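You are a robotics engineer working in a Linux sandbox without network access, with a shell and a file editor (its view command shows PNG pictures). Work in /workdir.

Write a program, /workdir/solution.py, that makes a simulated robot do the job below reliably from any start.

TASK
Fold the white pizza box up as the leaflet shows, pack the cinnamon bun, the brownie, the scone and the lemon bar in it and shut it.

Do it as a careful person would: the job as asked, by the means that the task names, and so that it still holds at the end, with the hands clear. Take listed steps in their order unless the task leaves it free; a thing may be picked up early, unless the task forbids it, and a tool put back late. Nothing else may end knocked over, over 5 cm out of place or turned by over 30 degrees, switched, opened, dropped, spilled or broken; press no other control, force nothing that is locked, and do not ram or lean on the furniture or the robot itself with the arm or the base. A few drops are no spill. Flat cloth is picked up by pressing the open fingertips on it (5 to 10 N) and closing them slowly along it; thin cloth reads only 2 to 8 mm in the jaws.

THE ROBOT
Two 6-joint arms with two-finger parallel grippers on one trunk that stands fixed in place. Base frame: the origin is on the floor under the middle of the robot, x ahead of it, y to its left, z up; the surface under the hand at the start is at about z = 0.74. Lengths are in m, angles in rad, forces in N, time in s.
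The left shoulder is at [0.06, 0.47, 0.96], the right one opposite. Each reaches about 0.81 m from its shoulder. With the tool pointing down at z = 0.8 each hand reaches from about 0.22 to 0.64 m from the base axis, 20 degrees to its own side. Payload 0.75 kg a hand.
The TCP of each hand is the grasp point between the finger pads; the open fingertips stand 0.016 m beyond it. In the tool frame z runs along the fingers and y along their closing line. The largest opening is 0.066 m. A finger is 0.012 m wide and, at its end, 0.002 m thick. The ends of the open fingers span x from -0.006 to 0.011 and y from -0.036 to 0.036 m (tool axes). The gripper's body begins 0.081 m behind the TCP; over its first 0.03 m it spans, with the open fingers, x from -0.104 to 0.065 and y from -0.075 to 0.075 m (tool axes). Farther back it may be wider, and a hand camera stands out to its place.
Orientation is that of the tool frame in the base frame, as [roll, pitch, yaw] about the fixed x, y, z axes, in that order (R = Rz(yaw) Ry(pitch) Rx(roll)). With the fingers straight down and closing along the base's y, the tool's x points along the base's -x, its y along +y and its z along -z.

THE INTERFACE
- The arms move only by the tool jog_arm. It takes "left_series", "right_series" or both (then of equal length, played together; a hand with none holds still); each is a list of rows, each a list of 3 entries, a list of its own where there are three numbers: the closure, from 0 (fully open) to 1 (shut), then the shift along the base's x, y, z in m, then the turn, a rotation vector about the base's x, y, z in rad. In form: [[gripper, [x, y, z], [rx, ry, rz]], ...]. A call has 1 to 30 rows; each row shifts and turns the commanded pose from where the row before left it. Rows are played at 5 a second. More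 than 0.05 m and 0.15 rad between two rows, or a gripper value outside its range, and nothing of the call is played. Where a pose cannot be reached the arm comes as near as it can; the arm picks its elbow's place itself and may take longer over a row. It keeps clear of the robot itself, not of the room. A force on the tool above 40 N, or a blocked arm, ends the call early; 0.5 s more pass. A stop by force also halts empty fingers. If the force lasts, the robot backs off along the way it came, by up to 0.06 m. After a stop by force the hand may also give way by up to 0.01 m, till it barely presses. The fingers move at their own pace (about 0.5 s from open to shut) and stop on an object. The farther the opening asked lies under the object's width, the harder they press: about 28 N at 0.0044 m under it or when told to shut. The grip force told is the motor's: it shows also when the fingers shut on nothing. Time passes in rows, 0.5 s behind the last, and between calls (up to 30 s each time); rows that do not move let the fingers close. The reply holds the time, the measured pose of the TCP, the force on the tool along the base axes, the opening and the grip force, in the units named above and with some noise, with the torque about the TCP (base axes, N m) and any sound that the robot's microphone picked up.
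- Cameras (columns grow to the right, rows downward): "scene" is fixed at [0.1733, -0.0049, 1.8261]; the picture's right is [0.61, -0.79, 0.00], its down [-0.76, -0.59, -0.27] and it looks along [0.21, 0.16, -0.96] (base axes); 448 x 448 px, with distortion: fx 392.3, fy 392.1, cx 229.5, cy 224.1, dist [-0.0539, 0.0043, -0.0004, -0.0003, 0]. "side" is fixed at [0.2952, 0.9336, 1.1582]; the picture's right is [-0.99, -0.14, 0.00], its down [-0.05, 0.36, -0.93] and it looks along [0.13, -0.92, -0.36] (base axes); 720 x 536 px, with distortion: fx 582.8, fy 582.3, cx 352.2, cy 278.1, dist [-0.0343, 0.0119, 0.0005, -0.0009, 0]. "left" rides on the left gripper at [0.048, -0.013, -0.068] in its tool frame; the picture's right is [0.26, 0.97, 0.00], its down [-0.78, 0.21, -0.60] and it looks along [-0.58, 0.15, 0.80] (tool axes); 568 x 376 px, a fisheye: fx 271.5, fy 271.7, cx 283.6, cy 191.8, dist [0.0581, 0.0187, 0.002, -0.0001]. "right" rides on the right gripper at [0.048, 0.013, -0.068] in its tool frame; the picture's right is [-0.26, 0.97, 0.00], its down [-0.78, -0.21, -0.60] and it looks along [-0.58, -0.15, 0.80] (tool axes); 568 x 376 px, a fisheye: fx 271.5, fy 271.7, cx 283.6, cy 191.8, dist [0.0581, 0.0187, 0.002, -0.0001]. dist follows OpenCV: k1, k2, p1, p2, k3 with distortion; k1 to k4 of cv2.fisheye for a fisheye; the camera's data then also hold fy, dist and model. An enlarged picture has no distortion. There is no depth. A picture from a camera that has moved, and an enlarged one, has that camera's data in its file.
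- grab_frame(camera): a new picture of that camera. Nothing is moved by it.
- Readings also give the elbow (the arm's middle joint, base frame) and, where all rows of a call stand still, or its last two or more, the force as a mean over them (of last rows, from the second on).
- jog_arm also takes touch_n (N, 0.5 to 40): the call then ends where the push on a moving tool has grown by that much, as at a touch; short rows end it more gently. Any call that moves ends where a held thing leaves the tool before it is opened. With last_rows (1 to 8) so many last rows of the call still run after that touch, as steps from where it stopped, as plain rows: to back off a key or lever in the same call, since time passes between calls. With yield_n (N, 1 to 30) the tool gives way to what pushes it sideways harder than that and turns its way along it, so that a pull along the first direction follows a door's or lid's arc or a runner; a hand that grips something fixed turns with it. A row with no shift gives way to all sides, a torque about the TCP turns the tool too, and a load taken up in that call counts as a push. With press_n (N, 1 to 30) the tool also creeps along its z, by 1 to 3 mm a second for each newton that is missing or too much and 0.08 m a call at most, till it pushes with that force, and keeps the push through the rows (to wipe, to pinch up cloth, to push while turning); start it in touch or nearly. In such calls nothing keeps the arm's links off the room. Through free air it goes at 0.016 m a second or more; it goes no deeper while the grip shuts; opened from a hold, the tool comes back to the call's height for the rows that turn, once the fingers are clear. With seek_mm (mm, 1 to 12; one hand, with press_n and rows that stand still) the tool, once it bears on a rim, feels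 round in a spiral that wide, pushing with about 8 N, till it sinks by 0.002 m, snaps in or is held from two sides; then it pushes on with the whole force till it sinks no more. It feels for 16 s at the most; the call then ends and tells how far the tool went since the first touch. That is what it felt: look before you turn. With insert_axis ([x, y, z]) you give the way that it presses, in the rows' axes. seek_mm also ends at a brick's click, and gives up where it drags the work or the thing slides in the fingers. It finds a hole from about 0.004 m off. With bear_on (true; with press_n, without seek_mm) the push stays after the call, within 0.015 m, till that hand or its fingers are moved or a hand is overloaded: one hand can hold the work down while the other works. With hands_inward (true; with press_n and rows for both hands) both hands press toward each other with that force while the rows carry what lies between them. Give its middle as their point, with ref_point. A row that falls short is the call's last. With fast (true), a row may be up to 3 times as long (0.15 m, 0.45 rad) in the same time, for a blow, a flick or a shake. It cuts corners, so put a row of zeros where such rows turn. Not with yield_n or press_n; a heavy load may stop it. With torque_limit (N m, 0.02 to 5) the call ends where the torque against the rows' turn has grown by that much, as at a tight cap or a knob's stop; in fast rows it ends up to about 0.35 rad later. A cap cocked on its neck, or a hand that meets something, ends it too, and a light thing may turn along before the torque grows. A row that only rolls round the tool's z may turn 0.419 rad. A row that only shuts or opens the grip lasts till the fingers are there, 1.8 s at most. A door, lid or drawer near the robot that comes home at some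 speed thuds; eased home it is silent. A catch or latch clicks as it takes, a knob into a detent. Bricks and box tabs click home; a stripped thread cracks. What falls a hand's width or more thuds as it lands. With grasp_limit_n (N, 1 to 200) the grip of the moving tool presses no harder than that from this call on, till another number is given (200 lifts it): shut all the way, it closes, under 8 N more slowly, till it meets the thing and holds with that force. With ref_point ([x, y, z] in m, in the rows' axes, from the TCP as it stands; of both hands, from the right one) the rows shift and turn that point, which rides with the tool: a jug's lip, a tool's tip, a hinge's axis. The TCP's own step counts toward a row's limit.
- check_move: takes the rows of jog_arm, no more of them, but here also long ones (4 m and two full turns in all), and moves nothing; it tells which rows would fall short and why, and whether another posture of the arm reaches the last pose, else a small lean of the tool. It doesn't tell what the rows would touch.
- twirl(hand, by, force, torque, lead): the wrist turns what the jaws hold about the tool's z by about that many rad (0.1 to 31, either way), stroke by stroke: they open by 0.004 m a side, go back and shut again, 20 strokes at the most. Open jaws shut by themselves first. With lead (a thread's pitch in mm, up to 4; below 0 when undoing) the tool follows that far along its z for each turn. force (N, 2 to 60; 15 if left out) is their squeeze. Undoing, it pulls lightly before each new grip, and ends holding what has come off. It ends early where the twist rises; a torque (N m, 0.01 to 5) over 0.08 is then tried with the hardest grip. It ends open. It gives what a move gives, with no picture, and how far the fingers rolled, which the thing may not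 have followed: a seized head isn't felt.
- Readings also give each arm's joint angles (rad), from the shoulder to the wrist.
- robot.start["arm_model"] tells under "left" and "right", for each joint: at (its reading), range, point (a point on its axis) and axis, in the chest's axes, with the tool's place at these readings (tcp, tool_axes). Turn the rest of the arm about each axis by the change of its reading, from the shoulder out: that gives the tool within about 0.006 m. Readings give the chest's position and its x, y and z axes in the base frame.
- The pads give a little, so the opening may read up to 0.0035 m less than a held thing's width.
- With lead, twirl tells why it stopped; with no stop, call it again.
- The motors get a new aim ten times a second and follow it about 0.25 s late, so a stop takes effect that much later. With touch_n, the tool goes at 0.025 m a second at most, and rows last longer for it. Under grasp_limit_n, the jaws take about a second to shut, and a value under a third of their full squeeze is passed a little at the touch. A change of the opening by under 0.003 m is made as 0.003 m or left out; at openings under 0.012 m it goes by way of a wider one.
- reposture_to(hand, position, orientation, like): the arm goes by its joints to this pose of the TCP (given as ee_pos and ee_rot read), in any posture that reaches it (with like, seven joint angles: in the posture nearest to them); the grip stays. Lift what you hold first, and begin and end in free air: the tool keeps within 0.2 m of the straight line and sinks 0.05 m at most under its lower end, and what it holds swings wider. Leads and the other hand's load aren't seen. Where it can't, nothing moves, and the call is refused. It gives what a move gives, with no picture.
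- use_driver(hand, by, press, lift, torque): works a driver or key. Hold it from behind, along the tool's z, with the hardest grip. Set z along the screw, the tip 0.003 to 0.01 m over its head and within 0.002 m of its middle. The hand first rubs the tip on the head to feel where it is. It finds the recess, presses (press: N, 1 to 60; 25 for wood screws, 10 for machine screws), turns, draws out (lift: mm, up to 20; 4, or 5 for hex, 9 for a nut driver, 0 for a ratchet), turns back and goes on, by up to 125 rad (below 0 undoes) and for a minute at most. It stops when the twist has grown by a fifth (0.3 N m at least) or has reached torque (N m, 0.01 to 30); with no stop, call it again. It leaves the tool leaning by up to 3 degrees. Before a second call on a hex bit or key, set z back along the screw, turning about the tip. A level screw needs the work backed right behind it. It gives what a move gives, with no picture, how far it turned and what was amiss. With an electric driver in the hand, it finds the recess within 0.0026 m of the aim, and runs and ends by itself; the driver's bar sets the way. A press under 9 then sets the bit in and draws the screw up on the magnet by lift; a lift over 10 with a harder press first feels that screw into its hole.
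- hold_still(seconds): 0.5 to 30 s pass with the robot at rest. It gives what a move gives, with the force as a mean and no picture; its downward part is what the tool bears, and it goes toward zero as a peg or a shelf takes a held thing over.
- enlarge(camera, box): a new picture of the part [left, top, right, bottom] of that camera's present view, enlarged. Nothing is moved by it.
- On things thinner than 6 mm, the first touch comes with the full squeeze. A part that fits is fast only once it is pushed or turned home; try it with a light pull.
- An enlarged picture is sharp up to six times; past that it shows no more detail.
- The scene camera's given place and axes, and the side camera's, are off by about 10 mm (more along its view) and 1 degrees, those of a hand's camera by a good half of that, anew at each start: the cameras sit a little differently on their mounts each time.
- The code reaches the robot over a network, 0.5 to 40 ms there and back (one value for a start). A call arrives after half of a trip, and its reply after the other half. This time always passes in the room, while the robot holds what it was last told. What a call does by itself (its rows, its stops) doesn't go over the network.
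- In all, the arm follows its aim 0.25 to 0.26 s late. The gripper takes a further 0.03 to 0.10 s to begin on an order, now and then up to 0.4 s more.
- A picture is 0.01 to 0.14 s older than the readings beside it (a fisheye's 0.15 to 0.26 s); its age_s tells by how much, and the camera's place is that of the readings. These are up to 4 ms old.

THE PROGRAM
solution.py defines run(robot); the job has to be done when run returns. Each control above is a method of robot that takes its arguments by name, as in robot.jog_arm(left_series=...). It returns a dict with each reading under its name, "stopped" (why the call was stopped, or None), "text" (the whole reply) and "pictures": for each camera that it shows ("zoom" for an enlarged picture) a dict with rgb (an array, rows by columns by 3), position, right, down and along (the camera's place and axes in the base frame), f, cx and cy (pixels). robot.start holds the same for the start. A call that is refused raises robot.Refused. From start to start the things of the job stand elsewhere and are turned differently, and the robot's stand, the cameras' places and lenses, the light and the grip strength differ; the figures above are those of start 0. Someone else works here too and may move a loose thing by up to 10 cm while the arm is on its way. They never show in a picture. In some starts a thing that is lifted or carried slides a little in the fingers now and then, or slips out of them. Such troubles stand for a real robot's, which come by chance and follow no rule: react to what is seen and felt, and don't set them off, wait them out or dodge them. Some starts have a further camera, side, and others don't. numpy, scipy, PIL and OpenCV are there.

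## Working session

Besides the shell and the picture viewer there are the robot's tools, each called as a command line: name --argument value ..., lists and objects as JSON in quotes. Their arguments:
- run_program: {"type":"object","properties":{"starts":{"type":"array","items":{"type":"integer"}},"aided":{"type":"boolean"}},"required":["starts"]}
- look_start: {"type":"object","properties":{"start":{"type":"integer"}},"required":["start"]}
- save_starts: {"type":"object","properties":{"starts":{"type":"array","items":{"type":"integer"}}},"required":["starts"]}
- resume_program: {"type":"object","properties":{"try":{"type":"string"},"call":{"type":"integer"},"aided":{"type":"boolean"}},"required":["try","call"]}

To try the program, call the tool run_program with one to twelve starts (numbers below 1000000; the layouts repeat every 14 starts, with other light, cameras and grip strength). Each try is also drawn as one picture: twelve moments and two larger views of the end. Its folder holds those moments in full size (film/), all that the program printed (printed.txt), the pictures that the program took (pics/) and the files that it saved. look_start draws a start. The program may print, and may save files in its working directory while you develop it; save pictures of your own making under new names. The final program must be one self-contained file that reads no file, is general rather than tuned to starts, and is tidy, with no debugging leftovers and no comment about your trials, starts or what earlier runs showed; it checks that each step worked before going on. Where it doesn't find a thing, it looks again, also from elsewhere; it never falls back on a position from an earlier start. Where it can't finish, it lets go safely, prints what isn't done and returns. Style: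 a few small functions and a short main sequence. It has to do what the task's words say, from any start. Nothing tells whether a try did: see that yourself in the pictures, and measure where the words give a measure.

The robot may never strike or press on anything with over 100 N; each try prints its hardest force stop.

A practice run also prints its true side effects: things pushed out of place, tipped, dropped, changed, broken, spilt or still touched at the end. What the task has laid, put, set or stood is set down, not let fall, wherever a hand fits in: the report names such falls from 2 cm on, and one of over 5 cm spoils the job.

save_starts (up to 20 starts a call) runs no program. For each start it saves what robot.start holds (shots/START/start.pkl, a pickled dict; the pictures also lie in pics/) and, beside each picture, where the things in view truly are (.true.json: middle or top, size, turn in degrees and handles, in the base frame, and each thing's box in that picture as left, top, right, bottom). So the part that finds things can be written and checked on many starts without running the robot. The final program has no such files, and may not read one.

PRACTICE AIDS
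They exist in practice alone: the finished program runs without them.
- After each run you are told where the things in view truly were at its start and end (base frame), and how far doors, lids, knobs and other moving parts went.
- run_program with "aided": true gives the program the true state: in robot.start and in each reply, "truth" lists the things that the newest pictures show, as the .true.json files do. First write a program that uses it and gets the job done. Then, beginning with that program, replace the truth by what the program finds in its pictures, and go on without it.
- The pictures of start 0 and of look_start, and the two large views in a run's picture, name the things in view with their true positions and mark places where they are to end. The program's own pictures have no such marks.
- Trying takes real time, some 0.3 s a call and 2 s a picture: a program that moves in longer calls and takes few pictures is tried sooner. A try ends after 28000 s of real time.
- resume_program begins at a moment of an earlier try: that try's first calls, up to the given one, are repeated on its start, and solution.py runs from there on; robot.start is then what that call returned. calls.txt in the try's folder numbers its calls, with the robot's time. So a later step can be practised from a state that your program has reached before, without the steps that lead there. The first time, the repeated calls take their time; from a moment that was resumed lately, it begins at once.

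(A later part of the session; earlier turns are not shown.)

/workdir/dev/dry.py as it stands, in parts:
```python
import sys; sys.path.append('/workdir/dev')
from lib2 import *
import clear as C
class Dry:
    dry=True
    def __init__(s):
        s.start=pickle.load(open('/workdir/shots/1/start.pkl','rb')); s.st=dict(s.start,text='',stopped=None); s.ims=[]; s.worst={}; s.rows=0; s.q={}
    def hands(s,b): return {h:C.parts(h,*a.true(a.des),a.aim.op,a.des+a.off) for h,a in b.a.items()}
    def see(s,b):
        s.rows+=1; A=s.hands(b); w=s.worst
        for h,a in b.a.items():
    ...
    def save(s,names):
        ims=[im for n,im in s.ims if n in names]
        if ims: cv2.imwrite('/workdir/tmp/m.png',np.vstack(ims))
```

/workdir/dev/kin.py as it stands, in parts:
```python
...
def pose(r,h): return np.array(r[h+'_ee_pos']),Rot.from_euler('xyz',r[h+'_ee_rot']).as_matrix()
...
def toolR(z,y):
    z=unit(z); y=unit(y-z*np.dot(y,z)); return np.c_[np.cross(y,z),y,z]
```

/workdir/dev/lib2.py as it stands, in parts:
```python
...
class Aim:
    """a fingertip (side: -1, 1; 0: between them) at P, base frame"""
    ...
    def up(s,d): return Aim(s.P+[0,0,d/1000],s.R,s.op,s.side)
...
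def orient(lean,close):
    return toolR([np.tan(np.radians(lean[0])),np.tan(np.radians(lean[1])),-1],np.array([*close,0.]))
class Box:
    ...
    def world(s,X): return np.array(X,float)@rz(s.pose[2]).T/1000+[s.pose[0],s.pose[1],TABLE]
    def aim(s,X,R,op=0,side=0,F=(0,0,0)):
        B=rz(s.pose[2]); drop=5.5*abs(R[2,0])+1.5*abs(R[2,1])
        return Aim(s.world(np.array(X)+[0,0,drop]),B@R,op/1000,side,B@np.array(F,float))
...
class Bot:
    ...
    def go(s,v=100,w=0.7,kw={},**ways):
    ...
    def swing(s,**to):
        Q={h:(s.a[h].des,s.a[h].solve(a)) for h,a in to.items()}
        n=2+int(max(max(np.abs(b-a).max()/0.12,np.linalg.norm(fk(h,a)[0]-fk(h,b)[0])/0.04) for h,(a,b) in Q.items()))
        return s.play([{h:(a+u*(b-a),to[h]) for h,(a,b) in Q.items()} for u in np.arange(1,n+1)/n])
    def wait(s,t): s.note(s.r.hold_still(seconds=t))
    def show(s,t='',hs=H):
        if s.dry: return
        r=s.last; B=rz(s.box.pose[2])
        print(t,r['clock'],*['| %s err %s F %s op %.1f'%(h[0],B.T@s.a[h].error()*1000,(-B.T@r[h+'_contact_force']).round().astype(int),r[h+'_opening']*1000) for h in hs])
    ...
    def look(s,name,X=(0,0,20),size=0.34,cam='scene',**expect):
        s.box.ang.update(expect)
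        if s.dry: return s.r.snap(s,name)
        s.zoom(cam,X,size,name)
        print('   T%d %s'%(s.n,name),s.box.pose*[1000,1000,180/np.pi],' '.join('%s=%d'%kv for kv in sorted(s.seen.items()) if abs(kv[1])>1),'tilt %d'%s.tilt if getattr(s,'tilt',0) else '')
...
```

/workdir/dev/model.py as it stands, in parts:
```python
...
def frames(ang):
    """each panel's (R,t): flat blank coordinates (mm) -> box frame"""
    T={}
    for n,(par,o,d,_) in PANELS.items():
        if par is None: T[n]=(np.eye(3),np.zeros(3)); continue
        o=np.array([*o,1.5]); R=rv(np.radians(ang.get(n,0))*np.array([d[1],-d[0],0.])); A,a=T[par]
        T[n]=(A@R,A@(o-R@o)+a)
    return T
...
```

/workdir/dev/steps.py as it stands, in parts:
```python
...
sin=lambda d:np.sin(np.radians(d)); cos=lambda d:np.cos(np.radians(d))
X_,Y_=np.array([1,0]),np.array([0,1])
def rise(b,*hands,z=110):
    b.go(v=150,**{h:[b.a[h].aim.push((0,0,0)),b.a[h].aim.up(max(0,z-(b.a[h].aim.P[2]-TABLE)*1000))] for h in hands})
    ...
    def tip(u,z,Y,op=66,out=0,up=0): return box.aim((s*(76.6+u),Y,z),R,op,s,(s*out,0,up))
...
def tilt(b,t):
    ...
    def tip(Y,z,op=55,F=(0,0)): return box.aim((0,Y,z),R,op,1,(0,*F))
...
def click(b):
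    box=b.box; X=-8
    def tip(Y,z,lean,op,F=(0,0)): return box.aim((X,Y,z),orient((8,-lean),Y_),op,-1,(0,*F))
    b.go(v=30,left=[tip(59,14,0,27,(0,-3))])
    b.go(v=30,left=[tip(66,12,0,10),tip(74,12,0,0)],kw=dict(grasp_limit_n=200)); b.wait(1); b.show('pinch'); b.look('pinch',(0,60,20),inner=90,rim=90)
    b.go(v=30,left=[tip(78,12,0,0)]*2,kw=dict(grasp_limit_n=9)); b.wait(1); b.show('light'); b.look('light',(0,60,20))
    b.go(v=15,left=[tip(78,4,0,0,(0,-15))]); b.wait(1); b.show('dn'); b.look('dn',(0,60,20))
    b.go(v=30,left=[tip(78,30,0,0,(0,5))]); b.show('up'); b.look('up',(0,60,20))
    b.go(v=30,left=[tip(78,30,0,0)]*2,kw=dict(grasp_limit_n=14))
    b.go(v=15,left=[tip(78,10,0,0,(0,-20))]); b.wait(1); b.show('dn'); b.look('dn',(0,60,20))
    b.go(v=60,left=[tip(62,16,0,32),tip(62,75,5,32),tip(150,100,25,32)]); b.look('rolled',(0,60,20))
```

```bash
cd /workdir; python3 - <<'E'
s=open('dev/steps.py').read()
a=s.index("    b.go(v=30,left=[tip(78,30,0,0,(0,5))])")
s=s[:a]+'''    b.go(v=60,left=[tip(62,16,0,32),tip(62,75,5,32)]); rise(b,'right',z=80); b.look('rolled',(0,60,20),front=90,rim=80,inner=99,sideN=89,sideF=89)
def grasp(box,n,G,axis,op,flip=1,F=(0,0,0),**ang):
    """fingertips on both faces of panel n, at the blank's point G, pointing along axis"""
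    R,t=frames({**box.ang,**ang})[n]; B=rz(box.pose[2])
    return Aim(box.world(R@[*G,1.5]+t),B@R@toolR([*axis,0],np.array([0,0,flip])),op/1000,0,B@R@np.array(F,float))
def lhold(b,z,F=0): return b.box.aim((0,8,z),orient((0,-28),X_),50,0,(0,0,F))
def raiselid(b):
    box=b.box; a=box.ang['back']+box.ang['lid']
    at=lambda op,Y=-296,F=0,**ang:grasp(box,'flap',(0,Y),(0,1),op,-1,(0,-F,0),**ang)
    b.go(v=150,left=[lhold(b,80),lhold(b,12),lhold(b,3,-12)],right=[b.R.aim.up(30)])
    b.swing(right=at(66,-335,flap=50-a).up(30)); b.go(right=[at(66,-335,flap=50-a),at(66,flap=50-a)]); b.look('atflap',(0,-250,40))
    b.go(right=[at(0,flap=50-a)]*2,kw=dict(grasp_limit_n=200)); b.show('grip'); b.look('grip',(0,-250,40))
    b.go(right=[at(0,F=2,back=t,lid=4,flap=f) for t,f in ((20,30),(35,20),(50,10),(65,5),(78,0),(90,0))]); b.wait(3); b.show('up'); b.look('lidup',(0,-100,100),back=90)
    b.go(right=[at(0,back=t,lid=0,flap=f) for t,f in ((78,5),(65,20),(50,45),(35,75),(22,100),(12,116))]); b.wait(4); b.show('flap'); b.look('flap',(0,-200,60),back=12,flap=116)
    b.go(right=[at(0,back=t,lid=0,flap=f) for t,f in ((22,95),(35,75),(46,62))]+[at(40,back=46,lid=0,flap=62),at(40,-350,back=46,lid=0,flap=62)]); b.look('lidrest',(0,-150,100),back=48,lid=0,flap=65)
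def wing(b,s):
    box=b.box; n='wing'+'NF'[s>0]; g=35
    at=lambda a,op,d=0:grasp(box,n,(s*(88+d*sin(g)),-243-d*cos(g)),(-s*sin(g),cos(g)),op,-1,**{n:a})
    b.swing(right=at(25,60,65).up(20)); b.go(right=[at(25,60,65),at(25,60)]); b.look('at'+n,(0,-150,100))
    b.go(right=[at(25,0)]*2); b.show('grip')
    b.go(right=[at(a,0) for a in (40,55,70,85,100,112)]); b.wait(2); b.show('twist'); b.look('tw'+n,(0,-150,100),**{n:105})
    b.go(right=[at(a,0) for a in (95,80,62)]+[at(62,30),at(62,30,70)]); b.look('done'+n,(0,-150,100),**{n:58})
'''
open('dev/steps.py','w').write(s)
open('tmp/d2.py','w').write('''import sys; sys.path.append('/workdir/dev')
from dry import *
from steps import *
r=Dry(); b=Bot(r,'/workdir/runs/036_start1/rolled.state')
if sys.argv[1]!='-': b.box.pose=np.array(eval(sys.argv[1]))*[1,1,np.pi/180]
for h,a in b.a.items(): r.st[h+'_joint angles']=np.insert(a.des*SG[h],2,0)
try:
    rise(b,'right',z=80); tilt(b,-1); raiselid(b); wing(b,1); wing(b,-1)
finally: r.save(sys.argv[2:])
''')
E
python3 tmp/d2.py - atflap flap twwingF twwingN 2>&1 | tail -17 | cut -c1-230
```

```text
restback  13s  | l el1.04 p0.69 r0.6..0.8 r el1.95 p0.48 r1.6..1.8 | l: r:
atflap    17s  | l el0.90 p0.85 r0.9..1.0 r el1.93 p0.67 r1.8..2.5 | l:0:f+/floor,0:f-/floor,0:fish/front,0:fish/rim,1:fish/inner,6:fish/earNf,7:f+/inner,7:f-/inner r:
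grip      18s  | l el0.92 p0.91 r1.0..1.0 r el2.28 p0.83 r2.3..2.3 | l:0:f+/floor,0:f-/floor,0:fish/front,0:fish/rim,1:fish/inner,6:fish/earNf,7:f+/inner,7:f-/inner r:4:f+/flap,5:f-/flap
Traceback (most recent call last):
  File "/workdir/tmp/d2.py", line 8, in <module>
    rise(b,'right',z=80); tilt(b,-1); raiselid(b); wing(b,1); wing(b,-1)
                                      ~~~~~~~~^^^
  File "/workdir/dev/steps.py", line 110, in raiselid
    b.go(right=[at(0,F=2,back=t,lid=4,flap=f) for t,f in ((20,30),(35,20),(50,10),(65,5),(78,0),(90,0))]); b.wait(3); b.show('up'); b.look('lidup',(0,-100,100),back=90)
    ~~~~^^^^^^^^^^^^^^^^^^^^^^^^^^^^^^^^^^^^^^^^^^^^^^^^^^^^^^^^^^^^^^^^^^^^^^^^^^^^^^^^^^^^^^^^^^^^^^^^^
  File "/workdir/dev/lib2.py", line 92, in go
    steps.append({h:(s.a[h].solve(a),a) for h,a in mid.items()})
                     ~~~~~~~~~~~~^^^
  File "/workdir/dev/lib2.py", line 44, in solve
    if q is None or (q-s.off<LO).any() or (q-s.off>HI).any() or q[2]-s.off[2]<0.42: raise Unreachable('%s hand, %s %s'%(s.h,a.P*1000,q if q is None else q.round(2).tolist()))
                                                                                    ^^^^^^^^^^^^^^^^^^^^^^^^^^^^^^^^^^^^^^^^^^^^^^^^^^^^^^^^^^^^^^^^^^^^^^^^^^^^^^^^^^^^^^^^^^
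lib2.Unreachable: right hand, [ 387.5 -295.7  901.2] [0.24, 0.05, 2.11, 0.59, 0.92, 3.11]
```

```bash
cd /workdir; python3 - <<'E'
s=open('dev/steps.py').read()
a=s.index("def lhold(b"); e=s.index("def wing(b,s)")
s=s[:a]+'''def front(b,op,z=18,tip=0,F=0):
    R=rx(-np.radians(tip))
    return b.box.aim(R@[-20,-4.5,z]+[0,83,0],R@orient((12,0),Y_),op,0,(0,0,F))
def takefront(b):
    b.go(v=150,left=[front(b,36,75),front(b,36)]); b.go(left=[front(b,0)]*2,kw=dict(grasp_limit_n=200))
def raiselid(b):
    box=b.box
    def arc(t,lean,r=205): return box.aim((0,-81.6-r*cos(t),r*sin(t)),orient((0,lean),X_),0)
    R=orient((0,45),Y_)
    tip=lambda t,r=205,lean=45:box.aim((0,-81.6-r*cos(t),r*sin(t)),orient((0,lean),Y_),0)
    b.go(left=[front(b,0,tip=9,F=-3)],right=[b.R.aim.up(20)]); b.swing(right=tip(25,290,20)); b.go(right=[tip(4,275),tip(3,225),tip(3.5)]); b.show('under'); b.look('under',(0,-200,40),0.45)
    b.go(left=[front(b,0,F=-5)],right=[tip(10)])
    b.go(v=120,right=[tip(t,lean=45-t/6) for t in (25,40,55,70,85,96)]); b.wait(3); b.show('up'); b.look('lidup',(0,-100,100),0.45,back=90,lid=7)
    b.go(v=120,right=[tip(t,lean=45-t/6) for t in (80,65,50,40)]+[tip(42,270,25),tip(55,300,15)]); b.look('lidrest',(0,-150,100),0.45,back=50,lid=1)
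def flap(b):
    box=b.box
    at=lambda op,Y=-296,**ang:grasp(box,'flap',(0,Y),(0,1),op,1,**ang)
    b.swing(right=at(60,-350,flap=15)); b.go(right=[at(60,flap=15)]); b.look('atflap',(0,-150,100),0.45)
    b.go(right=[at(0,flap=15)]*2); b.show('grip')
    b.go(right=[at(0,back=t,lid=0,flap=f) for t,f in ((42,45),(32,75),(20,100),(12,116))]); b.wait(4); b.show('flap'); b.look('flap',(0,-200,60),0.45,back=12,flap=116)
    b.go(right=[at(0,back=t,lid=0,flap=f) for t,f in ((22,95),(35,75),(46,62))]+[at(40,back=46,lid=0,flap=62),at(40,-350,back=46,lid=0,flap=62)]); b.look('flaprest',(0,-150,100),0.45,back=48,lid=0,flap=65)
'''+s[e:]
s=s.replace("(0,-150,100))","(0,-150,100),0.45)").replace("(0,-150,100),**","(0,-150,100),0.45,**")
open('dev/steps.py','w').write(s)
s=open('tmp/d2.py').read()
s=s.replace("tilt(b,-1); raiselid(b); wing(b,1); wing(b,-1)","takefront(b); raiselid(b); wing(b,1); wing(b,-1); flap(b)")
open('tmp/d2.py','w').write(s)
E
python3 tmp/d2.py - under twwingF twwingN flap 2>&1 | grep -v '^ ' | tail -17 | sed 's/| l:.* r:/| r:/' | cut -c1-200
```

```text
under     10s 26:rail/table 24:rail/f- | l el1.06 p0.72 r-1.0..-0.2 r el1.78 p0.45 r-1.1..1.8 | r:
lidup     16s  | l el1.09 p0.96 r-1.0..-1.0 r el1.71 p0.86 r-1.0..0.5 | r:0:f+/flap,0:f-/flap,0:f-/lid,2:f+/lid
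lidrest   20s  | l el1.09 p1.08 r-1.0..-1.0 r el1.77 p0.90 r-0.4..0.4 | r:
atwingF   26s  | l el1.09 p1.08 r-1.0..-1.0 r el0.78 p1.27 r0.4..2.9 | r:
twwingF   31s  | l el1.09 p1.08 r-1.0..-1.0 r el1.14 p0.80 r1.9..2.8 | r:0:f+/wingF,0:f-/wingF
donewingF  34s  | l el1.09 p1.08 r-1.0..-1.0 r el1.11 p0.88 r1.9..2.4 | r:
atwingN   41s  | l el1.09 p1.08 r-1.0..-1.0 r el1.16 p0.26 r-1.0..2.3 | r:
twwingN   46s  | l el1.09 p1.08 r-1.0..-1.0 r el1.93 p0.26 r-0.9..-0.4 | r:0:f+/wingN,0:f-/wingN
donewingN  49s  | l el1.09 p1.08 r-1.0..-1.0 r el1.96 p0.65 r-0.9..-0.7 | r:
atflap    52s  | l el1.09 p1.08 r-1.0..-1.0 r el1.97 p0.92 r-0.8..0.1 | r:
flap      59s  | l el1.09 p1.08 r-1.0..-1.0 r el1.80 p0.93 r0.1..1.0 | r:0:f+/flap,0:f-/flap,5:f+/lid,6:f-/lid
flaprest  61s  | l el1.09 p1.08 r-1.0..-1.0 r el1.58 p1.19 r0.8..0.9 | r:
```

```bash
cd /workdir; cat solution.py; cat dev/lib2.py
```

```text
import sys; sys.path.append('/workdir/dev')
from steps import *
def run(robot):
    b=Bot(robot,'/workdir/runs/034_start1/wrapped.state')
    click(b); b.mark('rolled')
import numpy as np, cv2, pickle, time
from scipy.optimize import least_squares
from kin import *
from cam import *
from model import *
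np.set_printoptions(linewidth=200,suppress=True,precision=1)
H=('left','right')
FRIC=np.array([3,14,11,4,3,7])*1e-3; KJ=np.array([80,220,200,65,100,30.]); SAG=np.array([0,2.7,2.5,15,11,0])*1e-3
CAL1={'left':([-19.2,10.6,-9.9,66.1,-52.0,-25.4],[-11.5,-3.7,-1.2,1.9,-5.9,-0.8]),'right':([-19.3,5.2,1.8,49.3,22.8,-8.5],[3.6,-0.8,-4.3,2.7,-12.2,-0.8])}
class Unreachable(Exception): pass
def grav(h,q):
    p,R,P,A=chain(h,q); e,w=P[2],P[3]; t=np.zeros(6)
    for c,u,m in zip([(SH[h]+e)/2,(e+w)/2,w+R[:,2]*0.1-R[:,0]*0.02],[2,4,6],[0.8,0.9,0.85]): t[:u]+=np.cross(A[:u],c-P[:u])[:,2]*m*9.81
    return t
def tipof(op,side=0): return np.array([0.004,side*op/2,0.016])
class Aim:
    """a fingertip (side: -1, 1; 0: between them) at P, base frame"""
    def __init__(s,P,R,op,side=0,F=(0,0,0)): s.P,s.R,s.op,s.side,s.F=np.array(P,float),R,op,side,np.array(F,float)
    def tcp(s): return s.P-s.R@tipof(s.op,s.side)
    def toward(s,o,u):
        return Aim(s.P+u*(o.P-s.P),rv(u*lg(o.R@s.R.T))@s.R,s.op+u*(o.op-s.op),s.side+u*(o.side-s.side),s.F+u*(o.F-s.F))
    def up(s,d): return Aim(s.P+[0,0,d/1000],s.R,s.op,s.side)
    def push(s,F): return Aim(s.P,s.R,s.op,s.side,F)
def orient(lean,close):
    return toolR([np.tan(np.radians(lean[0])),np.tan(np.radians(lean[1])),-1],np.array([*close,0.]))
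class Box:
    def __init__(s,pose): s.pose=np.array(pose,float); s.ang={n:0. for n in PANELS}
    def world(s,X): return np.array(X,float)@rz(s.pose[2]).T/1000+[s.pose[0],s.pose[1],TABLE]
    def aim(s,X,R,op=0,side=0,F=(0,0,0)):
        B=rz(s.pose[2]); drop=5.5*abs(R[2,0])+1.5*abs(R[2,1])
        return Aim(s.world(np.array(X)+[0,0,drop]),B@R,op/1000,side,B@np.array(F,float))
class Arm:
    def __init__(s,h,r):
        s.h=h; s.off=np.array(CAL1[h][0])/1e3; s.base=np.array(CAL1[h][1])/1e3
        s.base[2]+={'left':0.001,'right':0.003}[h]
        s.q=joints(r,h); s.dir=np.zeros(6); s.reset(pose(r,h),r[h+'_opening'])
    def reset(s,cmd,op):
        s.cmd=cmd; s.des=s.q.copy(); s.sent=s.q.copy(); p,R=s.true(); s.aim=Aim(p+R@tipof(op),R,op)
    def true(s,q=None):
        p,R=fk(s.h,(s.q if q is None else q)+s.off); B=rv(s.base[3:])
        return SH[s.h]+B@(p-SH[s.h])+s.base[:3],B@R
    def solve(s,a):
        B=rv(s.base[3:]); q=ik(s.h,SH[s.h]+B.T@(a.tcp()-s.base[:3]-SH[s.h]),B.T@a.R)
        if q is None or (q-s.off<LO).any() or (q-s.off>HI).any() or q[2]-s.off[2]<0.42: raise Unreachable('%s hand, %s %s'%(s.h,a.P*1000,q if q is None else q.round(2).tolist()))
        return q-s.off
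    def command(s,q,a):
        want=q+jac(s.h,q).T@np.r_[a.F,np.cross(a.R@tipof(a.op,a.side),a.F)]/KJ
        s.dir=np.clip(s.dir+(want-s.sent)/0.001,-1,1); s.sent=want; s.des=q; s.aim=a
        return fk(s.h,want+FRIC*s.dir+SAG*grav(s.h,q))
    def error(s):
        p,R=s.true(); return p+R@tipof(s.aim.op,s.aim.side)-s.aim.P
class Bot:
    def __init__(s,robot,resume=None,calls=0):
        s.r=robot; s.last=robot.start; s.n=0; s.calls=0; s.dry=type(robot).__name__=='Dry'
        if resume: s.a,s.fixed,s.box,s.calls=pickle.load(open(resume,'rb'))
        else:
            s.a={h:Arm(h,s.last) for h in H}; s.fixed={c:robot.start['pictures'].get(c) for c in ('scene','side')}; s.box=Box([0.3897,0.0061,0])
        s.L,s.R=s.a['left'],s.a['right']
    def mark(s,name):
        if not s.dry: pickle.dump((s.a,s.fixed,s.box,s.calls),open(name+'.state','wb')); print('MARK',name,'call',s.calls)
    def note(s,r):
        s.last=r; s.calls+=1
        for h,a in s.a.items(): a.q=joints(r,h)
        for l in r['text'].split('\n'):
            if l and not l.startswith(('clock','left_','right_','chest','left joints','right joints','stops so far')): print('  >>',r['clock'],l[:150])
        return r
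    def sync(s,h,q):
        p,R=fk(h,q)
        s.note(s.r.reposture_to(hand=h,position=p.tolist(),orientation=Rot.from_matrix(R).as_euler('xyz').tolist(),like=np.insert(q*SG[h],2,0).tolist()))
        s.a[h].reset((p,R),s.a[h].aim.op)
    def play(s,steps,**kw):
        rows={h:[] for h in steps[0]}
        for st in steps:
            mv={}
            for h,(q,a) in st.items():
                arm=s.a[h]; p,R=arm.command(q,a); mv[h]=p-arm.cmd[0],lg(R@arm.cmd[1].T); arm.cmd=(p,R)
            n=1+int(max(max(np.linalg.norm(d)/0.049,np.linalg.norm(t)/0.147) for d,t in mv.values()))
            for h,(d,t) in mv.items(): rows[h]+=[[float(np.clip(1-st[h][1].op/0.066,0,1)),(d/n).tolist(),(t/n).tolist()]]*n
            if s.dry: s.r.see(s)
        for i in range(0,len(next(iter(rows.values()))),30):
            r=s.note(s.r.jog_arm(**{h+'_series':x[i:i+30] for h,x in rows.items()},**kw))
            if r['stopped']:
                for h in H: s.a[h].reset(pose(r,h),s.a[h].aim.op)
                return r['stopped']
    def go(s,v=100,w=0.7,kw={},**ways):
        steps=[]; at={h:s.a[h].aim for h in ways}
        for k in range(max(map(len,ways.values()))):
            to={h:x[min(k,len(x)-1)] for h,x in ways.items()}
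            n=int(np.ceil(max(max(np.linalg.norm(b.tcp()-at[h].tcp())*5000/v,np.linalg.norm(lg(b.R@at[h].R.T))*5/w,abs(b.op-at[h].op)/0.022,np.linalg.norm(b.F-at[h].F)/5,0.5) for h,b in to.items())))
            for u in np.arange(1,n+1)/n:
                mid={h:at[h].toward(b,u) for h,b in to.items()}
                steps.append({h:(s.a[h].solve(a),a) for h,a in mid.items()})
            at=to
        return s.play(steps,**kw)
    def swing(s,**to):
        Q={h:(s.a[h].des,s.a[h].solve(a)) for h,a in to.items()}
        n=2+int(max(max(np.abs(b-a).max()/0.12,np.linalg.norm(fk(h,a)[0]-fk(h,b)[0])/0.04) for h,(a,b) in Q.items()))
        return s.play([{h:(a+u*(b-a),to[h]) for h,(a,b) in Q.items()} for u in np.arange(1,n+1)/n])
    def wait(s,t): s.note(s.r.hold_still(seconds=t))
    def show(s,t='',hs=H):
        if s.dry: return
        r=s.last; B=rz(s.box.pose[2])
        print(t,r['clock'],*['| %s err %s F %s op %.1f'%(h[0],B.T@s.a[h].error()*1000,(-B.T@r[h+'_contact_force']).round().astype(int),r[h+'_opening']*1000) for h in hs])
    def pic(s,cam,name='',box=None):
        r=s.r.enlarge(camera=cam,box=[int(b) for b in box]) if box is not None else s.r.grab_frame(camera=cam)
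        p=r['pictures']['zoom' if box is not None else cam]; s.calls+=1
        s.n+=1; name='%03d_%s%s'%(s.n,name,cam[:2])
        cv2.imwrite('z'+name+'.png',p['rgb'][:,:,::-1])
        s.absorb(r.get('truth') or [])
        pickle.dump(dict(p=p,cam=cam,q={h:a.q for h,a in s.a.items()},op={h:s.last[h+'_opening'] for h in H},truth=r.get('truth'),pose=s.box.pose,ang=s.box.ang),open(name+'.pkl','wb'))
        return p
    def absorb(s,T):
        obs={}; s.seen={}
        for t in T:
            n=NAMES.get(t['name'][16:])
            if n: s.box.ang[n]=t['now']; obs[n]=t['centre']; s.seen[n]=t['now']
            elif t['name']=='white pizza box': obs['floor']=t['centre']; s.tilt=t['tilt']; yaw=t['yaw']
        if 'floor' not in obs: return
        F=frames(s.box.ang); C={}
        for n in obs:
            if n=='floor' or PANELS[n][0] in obs:
                P=np.array(PANELS[n][3]); C[n]=F[n][0]@np.r_[(P.min(0)+P.max(0))/2,1.5]+F[n][1]
        y0=s.box.pose[2]+(np.radians(yaw-180)-s.box.pose[2]+np.pi)%(2*np.pi)-np.pi
        s.box.pose=least_squares(lambda x:np.r_[np.ravel([(rz(x[2])@C[n]/1000)[:2]+x[:2]-obs[n][:2] for n in C]),(x[2]-y0)*0.08],np.r_[obs['floor'][:2],y0],loss='soft_l1',f_scale=0.0005).x
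    def zoom(s,cam,X,size,name=''):
        if s.dry: return
        p=s.fixed[cam]; hh,ww=p['rgb'].shape[:2]; X=s.box.world(X)
        u,v=project(p,X); a=min(size*p['f']/np.linalg.norm(X-p['position'])/2,ww/2); b=a*hh/ww
        u=np.clip(u,a,ww-a); v=np.clip(v,b,hh-b)
        return s.pic(cam,name,[u-a,v-b,u+a,v+b])
    def look(s,name,X=(0,0,20),size=0.34,cam='scene',**expect):
        s.box.ang.update(expect)
        if s.dry: return s.r.snap(s,name)
        s.zoom(cam,X,size,name)
        print('   T%d %s'%(s.n,name),s.box.pose*[1000,1000,180/np.pi],' '.join('%s=%d'%kv for kv in sorted(s.seen.items()) if abs(kv[1])>1),'tilt %d'%s.tilt if getattr(s,'tilt',0) else '')
    def park(s):
        for h in H: s.sync(h,np.array([0.5*(1 if h=='right' else -1),-0.1,1.7,0,1.3,0]))
```

```bash
cd /workdir; cat dev/steps.py
```

```text
from lib2 import *
sin=lambda d:np.sin(np.radians(d)); cos=lambda d:np.cos(np.radians(d))
X_,Y_=np.array([1,0]),np.array([0,1])
def rise(b,*hands,z=110):
    b.go(v=150,**{h:[b.a[h].aim.push((0,0,0)),b.a[h].aim.up(max(0,z-(b.a[h].aim.P[2]-TABLE)*1000))] for h in hands})
def slide(b,goal):
    box=b.box; L,R=orient((0,-25),X_),orient((0,10),X_)
    at=lambda z,F:dict(left=box.aim((0,160,z),L,50,0,(0,0,F)),right=box.aim((0,-100,z),R,50,0,(0,0,F)))
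    b.swing(**at(60,0)); b.go(**{h:[a,at(3,-10)[h]] for h,a in at(3,0).items()})
    start=box.pose.copy(); way=[]
    for u in np.linspace(0,1,6):
        box.pose=start+u*(goal-start); w=at(3,-10); way.append(w)
        for a in w.values(): a.F[:2]=4*unit(goal[:2]-start[:2])
    b.go(v=60,**{h:[w[h] for w in way]+[at(3,0)[h]] for h in H}); b.show('slid')
    rise(b,*H,z=60); b.look('slid')
def side(b,s):
    box=b.box; n='side'+'NF'[s>0]
    hold=lambda z,*F:box.aim((-22*s,45 if s<0 else 25,z),orient((0,-40),X_),50,0,*F)
    R=orient((7,0) if s<0 else (-7,0),X_)
    def tip(u,z,Y,op=66,out=0,up=0): return box.aim((s*(76.6+u),Y,z),R,op,s,(s*out,0,up))
    def arc(t,r,Y,op,N,T): return tip(r*cos(t)+1.5*sin(t),r*sin(t),Y,op,-N*cos(t)-T*sin(t),T*cos(t)-N*sin(t))
    Y=0 if s<0 else -20
    b.go(v=150,left=[hold(65)],right=[tip(57,65,Y)])
    b.go(left=[hold(3),hold(3,(0,0,-19))],right=[tip(57,8,Y),tip(56,0,Y,up=-5)],v=70); b.show('down')
    b.go(v=30,left=[hold(3,(5*s,0,-19))],right=[tip(51,0,Y,out=-12,up=-6)]); b.show('in')
    b.go(v=20,right=[tip(51,0,Y,out=-12)]+[arc(t,50,Y,66,12,4) for t in (6,14,22,30)]); b.show('up'); b.look('up'+n,**{n:35})
    b.go(v=60,left=[hold(3,(0,0,-19))],right=[tip(48,24,Y),tip(60,22,Y),tip(58,2,Y)]); b.look('rest'+n,**{n:14})
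    R=orient((5,10) if s<0 else (-7,12),X_)
    b.go(v=40,left=[hold(3,(3*s,0,-19))],right=[tip(48,2,Y,50,-7),tip(42,12,Y,50,-8,1),tip(34,22,Y,45,-8,1),tip(23,30,Y,40,-8,1)]+[arc(t,38,Y,op,0,6) for t,op in ((75,35),(90,30),(105,30),(120,30),(135,30))])
    b.wait(5); b.show('over'); b.look('over'+n,**{n:130})
    b.go(v=80,left=[hold(3,(0,0,-15))],right=[arc(t,r,Y,op,0,0) for t,r,op in ((110,38,35),(85,40,45),(65,42,50))]+[tip(18,70,Y,50)])
    rise(b,'left',z=65); b.look('done'+n,**{n:78})
def ear(b,s,t):
    box=b.box; n='ear'+'NF'[s>0]+'bf'[t>0]; h=H[t<0]; R=orient((-3*s,-28 if t>0 else 8),X_)
    tip=lambda u,v,z,op,side,F=(0,0):box.aim((s*(76.6-u),t*(78.2+v),z),R,op,side,(-s*F[0],t*F[1],0))
    go=lambda v,*way:b.go(v=v,**{h:list(way)})
    go(150,tip(-21,45,68,38,s)); go(80,tip(-21,45,20,38,s),tip(-14,45,9,32,s))
    if t>0: R=orient((0,-30),X_)
    go(40,*[tip(46*sin(a)-2,46*cos(a)+7*sin(a),9,25,s,(3*cos(a),-3*sin(a))) for a in (0,20,40,60,80,100)])
    b.wait(2); b.show('A',[h]); b.look('A'+n,**{n:110})
    R=orient((0,-28 if t>0 else 5),X_)
    go(100,tip(46,25,12,25,s),tip(40,40,68,25,s),tip(38,58,68,64,-s),tip(38,50,16,64,-s)); b.look('B'+n,**{n:60})
    if t>0: R=orient((0,-30),X_)
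    go(50,tip(40,20,16,64,-s),tip(40,0,16,64,-s,(0,-3)),tip(38,-18,16,58,-s,(0,-3)),tip(33,-30,16,45,-s,(0,-2)),tip(25,-36,16,27,-s))
    b.wait(4); b.show('pinch',[h]); b.look('pin'+n,**{n:145})
    go(80,tip(38,-20,16,60,-s),tip(40,10,20,62,-s),tip(40,20,68,62,-s)); b.look('done'+n,**{n:88})
def backears(b):
    hold=lambda z,*F:b.box.aim((0,30,z),orient((0,-40),X_),55,0,*F)
    b.go(v=150,left=[hold(65),hold(10)]); b.go(left=[hold(3,(0,0,-18))])
    for s in (1,-1): ear(b,s,-1)
    rise(b,'left',z=70); b.go(v=150,left=[b.box.aim((0,130,80),orient((0,-30),X_),40)])
def rhold(b,z,F=(0,0,0),X=0): return b.box.aim((X,-16,z),orient((0,24),X_),46,0,F)
def seat(b):
    rise(b,'right',z=15); b.go(v=100,right=[rhold(b,12),rhold(b,3,(0,0,-18))])
def frontears(b):
    b.go(v=150,right=[rhold(b,70),rhold(b,10)]); shift(b,(0,80))
    for s in (1,-1): ear(b,s,1); b.mark('ear%d'%s)
def tilt(b,t):
    box=b.box; hold,lift=H[::t]; n='front' if t>0 else 'back'
    press=lambda z,F=0:box.aim((0,t*112,z),orient((0,-32 if t>0 else 22),X_),50,0,(0,0,F))
    def wall(a,op,z=24,F=0):
        X=-76.6-z*cos(box.ang['sideN'])
        return box.aim((X,t*(81.6-116*cos(a)+z*sin(a)),116*sin(a)+z*cos(a)),orient((6,t*(22-a/3)),X_),op,0,(0,0,F))
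    b.go(v=150,**{hold:[press(80),press(10),press(3,-14)],lift:[wall(0,40,75),wall(0,40)]})
    b.go(**{lift:[wall(0,0)]*2},kw=dict(grasp_limit_n=12)); b.show('grip')
    b.go(v=60,**{lift:[wall(a,0,F=2) for a in (8,16,24,34)]}); b.wait(2); b.show('tilt'); b.look('tilt'+n,(0,0,40),**{n:34})
    b.go(v=60,**{lift:[wall(a,0) for a in (24,15)]}); rise(b,hold,z=80)
    b.go(v=60,**{lift:[wall(8,0),wall(1,0),wall(1,30),wall(0,30,75)]}); b.look('rest'+n,**{n:14})
def raisefront(b):
    box=b.box; R=orient((0,-25),Y_)
    def tip(Y,z,op=55,F=(0,0)): return box.aim((0,Y,z),R,op,1,(0,*F))
    def arc(t,r,N,T,op=55): return tip(81.6+r*cos(t)+1.5*sin(t),r*sin(t),op,(-N*cos(t)-T*sin(t),T*cos(t)-N*sin(t)))
    b.go(v=150,right=[rhold(b,75),rhold(b,10),rhold(b,3,(0,0,-18))],left=[tip(205,80),tip(205,10),tip(200,3)])
    b.go(v=50,left=[tip(176,4,55,(-2,0))]+[arc(t,r,0,3,55) for t,r in ((15,92),(30,92),(45,90),(60,86),(75,78),(92,68))]); b.wait(3); b.show('90'); b.look('90front',(0,60,20),front=90)
    b.go(v=80,left=[arc(t,r,0,0,55) for t,r in ((70,85),(50,100),(42,125))]+[tip(200,130,20)]); b.look('51front',(0,60,20),front=51)
def shift(b,d):
    b.go(right=[rhold(b,3,(0,0,-10))]); b.box.pose[:2]+=np.array(d)/1000; F=np.r_[7*unit(d),-10]
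    a=b.R.aim; b.go(v=60,right=[a.push(F),rhold(b,3,F),rhold(b,3,(0,0,-10))]); b.show('shift'); b.look('shift',(0,60,20)); seat(b)
def roll(b):
    box=b.box; X=-8; b.go(right=[box.aim((0,-16,3),orient((0,32),X_),40,0,(0,0,-18))])
    def tip(Y,z,lean,op,F=(0,0)): return box.aim((X,Y,z),orient((8,-lean),Y_),op,-1,(0,*F))
    b.go(v=100,left=[tip(175,120,27,50),tip(165,62,27,50)])
    b.go(v=50,left=[tip(150,62,27,50),tip(120,80,27,50,(-1,0)),tip(84,92,27,50,(-2,0)),tip(62,88,25,55,(-2,-2)),tip(46,78,24,58,(-1,-4)),tip(36,66,22,60,(0,-5))])
    b.show('horiz'); b.look('horiz',(0,60,20),front=90,rim=60,inner=20)
    b.wait(3); b.go(v=30,left=[tip(54,77,25,50,(1,-3))])
    b.go(v=30,left=[tip(54,60,25,44,(0,-5))]); b.show('down'); b.look('down',(0,60,20))
    b.go(v=30,left=[tip(53,45,15,37,(1,-7))]); b.show('down'); b.look('down',(0,60,20),rim=80,inner=30)
    b.go(v=30,left=[tip(58,34,8,28,(1,-6))]); b.show('down'); b.look('down',(0,60,20))
    b.mark('wrapped')
    click(b)
def click(b):
    box=b.box; X=-8
    def tip(Y,z,lean,op,F=(0,0)): return box.aim((X,Y,z),orient((8,-lean),Y_),op,-1,(0,*F))
    b.go(v=30,left=[tip(59,14,0,27,(0,-3))])
    b.go(v=30,left=[tip(66,12,0,10),tip(74,12,0,0)],kw=dict(grasp_limit_n=200)); b.wait(1); b.show('pinch'); b.look('pinch',(0,60,20),inner=90,rim=90)
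    b.go(v=30,left=[tip(78,12,0,0)]*2,kw=dict(grasp_limit_n=9)); b.wait(1); b.show('light'); b.look('light',(0,60,20))
    b.go(v=15,left=[tip(78,4,0,0,(0,-15))]); b.wait(1); b.show('dn'); b.look('dn',(0,60,20))
    b.go(v=60,left=[tip(62,16,0,32),tip(62,75,5,32)]); rise(b,'right',z=80); b.look('rolled',(0,60,20),front=90,rim=80,inner=99,sideN=89,sideF=89)
def grasp(box,n,G,axis,op,flip=1,F=(0,0,0),**ang):
    """fingertips on both faces of panel n, at the blank's point G, pointing along axis"""
    R,t=frames({**box.ang,**ang})[n]; B=rz(box.pose[2])
    return Aim(box.world(R@[*G,1.5]+t),B@R@toolR([*axis,0],np.array([0,0,flip])),op/1000,0,B@R@np.array(F,float))
def front(b,op,z=18,tip=0,F=0):
    R=rx(-np.radians(tip))
    return b.box.aim(R@[-20,-4.5,z]+[0,83,0],R@orient((12,0),Y_),op,0,(0,0,F))
def takefront(b):
    b.go(v=150,left=[front(b,36,75),front(b,36)]); b.go(left=[front(b,0)]*2,kw=dict(grasp_limit_n=200))
def raiselid(b):
    box=b.box
    def arc(t,lean,r=205): return box.aim((0,-81.6-r*cos(t),r*sin(t)),orient((0,lean),X_),0)
    R=orient((0,45),Y_)
    tip=lambda t,r=205,lean=45:box.aim((0,-81.6-r*cos(t),r*sin(t)),orient((0,lean),Y_),0)
    b.go(left=[front(b,0,tip=9,F=-3)],right=[b.R.aim.up(20)]); b.swing(right=tip(25,290,20)); b.go(right=[tip(4,275),tip(3,225),tip(3.5)]); b.show('under'); b.look('under',(0,-200,40),0.45)
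    b.go(left=[front(b,0,F=-5)],right=[tip(10)])
    b.go(v=120,right=[tip(t,lean=45-t/6) for t in (25,40,55,70,85,96)]); b.wait(3); b.show('up'); b.look('lidup',(0,-100,100),0.45,back=90,lid=7)
    b.go(v=120,right=[tip(t,lean=45-t/6) for t in (80,65,50,40)]+[tip(42,270,25),tip(55,300,15)]); b.look('lidrest',(0,-150,100),0.45,back=50,lid=1)
def flap(b):
    box=b.box
    at=lambda op,Y=-296,**ang:grasp(box,'flap',(0,Y),(0,1),op,1,**ang)
    b.swing(right=at(60,-350,flap=15)); b.go(right=[at(60,flap=15)]); b.look('atflap',(0,-150,100),0.45)
    b.go(right=[at(0,flap=15)]*2); b.show('grip')
    b.go(right=[at(0,back=t,lid=0,flap=f) for t,f in ((42,45),(32,75),(20,100),(12,116))]); b.wait(4); b.show('flap'); b.look('flap',(0,-200,60),0.45,back=12,flap=116)
    b.go(right=[at(0,back=t,lid=0,flap=f) for t,f in ((22,95),(35,75),(46,62))]+[at(40,back=46,lid=0,flap=62),at(40,-350,back=46,lid=0,flap=62)]); b.look('flaprest',(0,-150,100),0.45,back=48,lid=0,flap=65)
def wing(b,s):
    box=b.box; n='wing'+'NF'[s>0]; g=35
    at=lambda a,op,d=0:grasp(box,n,(s*(88+d*sin(g)),-243-d*cos(g)),(-s*sin(g),cos(g)),op,-1,**{n:a})
    b.swing(right=at(25,60,65).up(20)); b.go(right=[at(25,60,65),at(25,60)]); b.look('at'+n,(0,-150,100),0.45)
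    b.go(right=[at(25,0)]*2); b.show('grip')
    b.go(right=[at(a,0) for a in (40,55,70,85,100,112)]); b.wait(2); b.show('twist'); b.look('tw'+n,(0,-150,100),0.45,**{n:105})
    b.go(right=[at(a,0) for a in (95,80,62)]+[at(62,30),at(62,30,70)]); b.look('done'+n,(0,-150,100),0.45,**{n:58})
```

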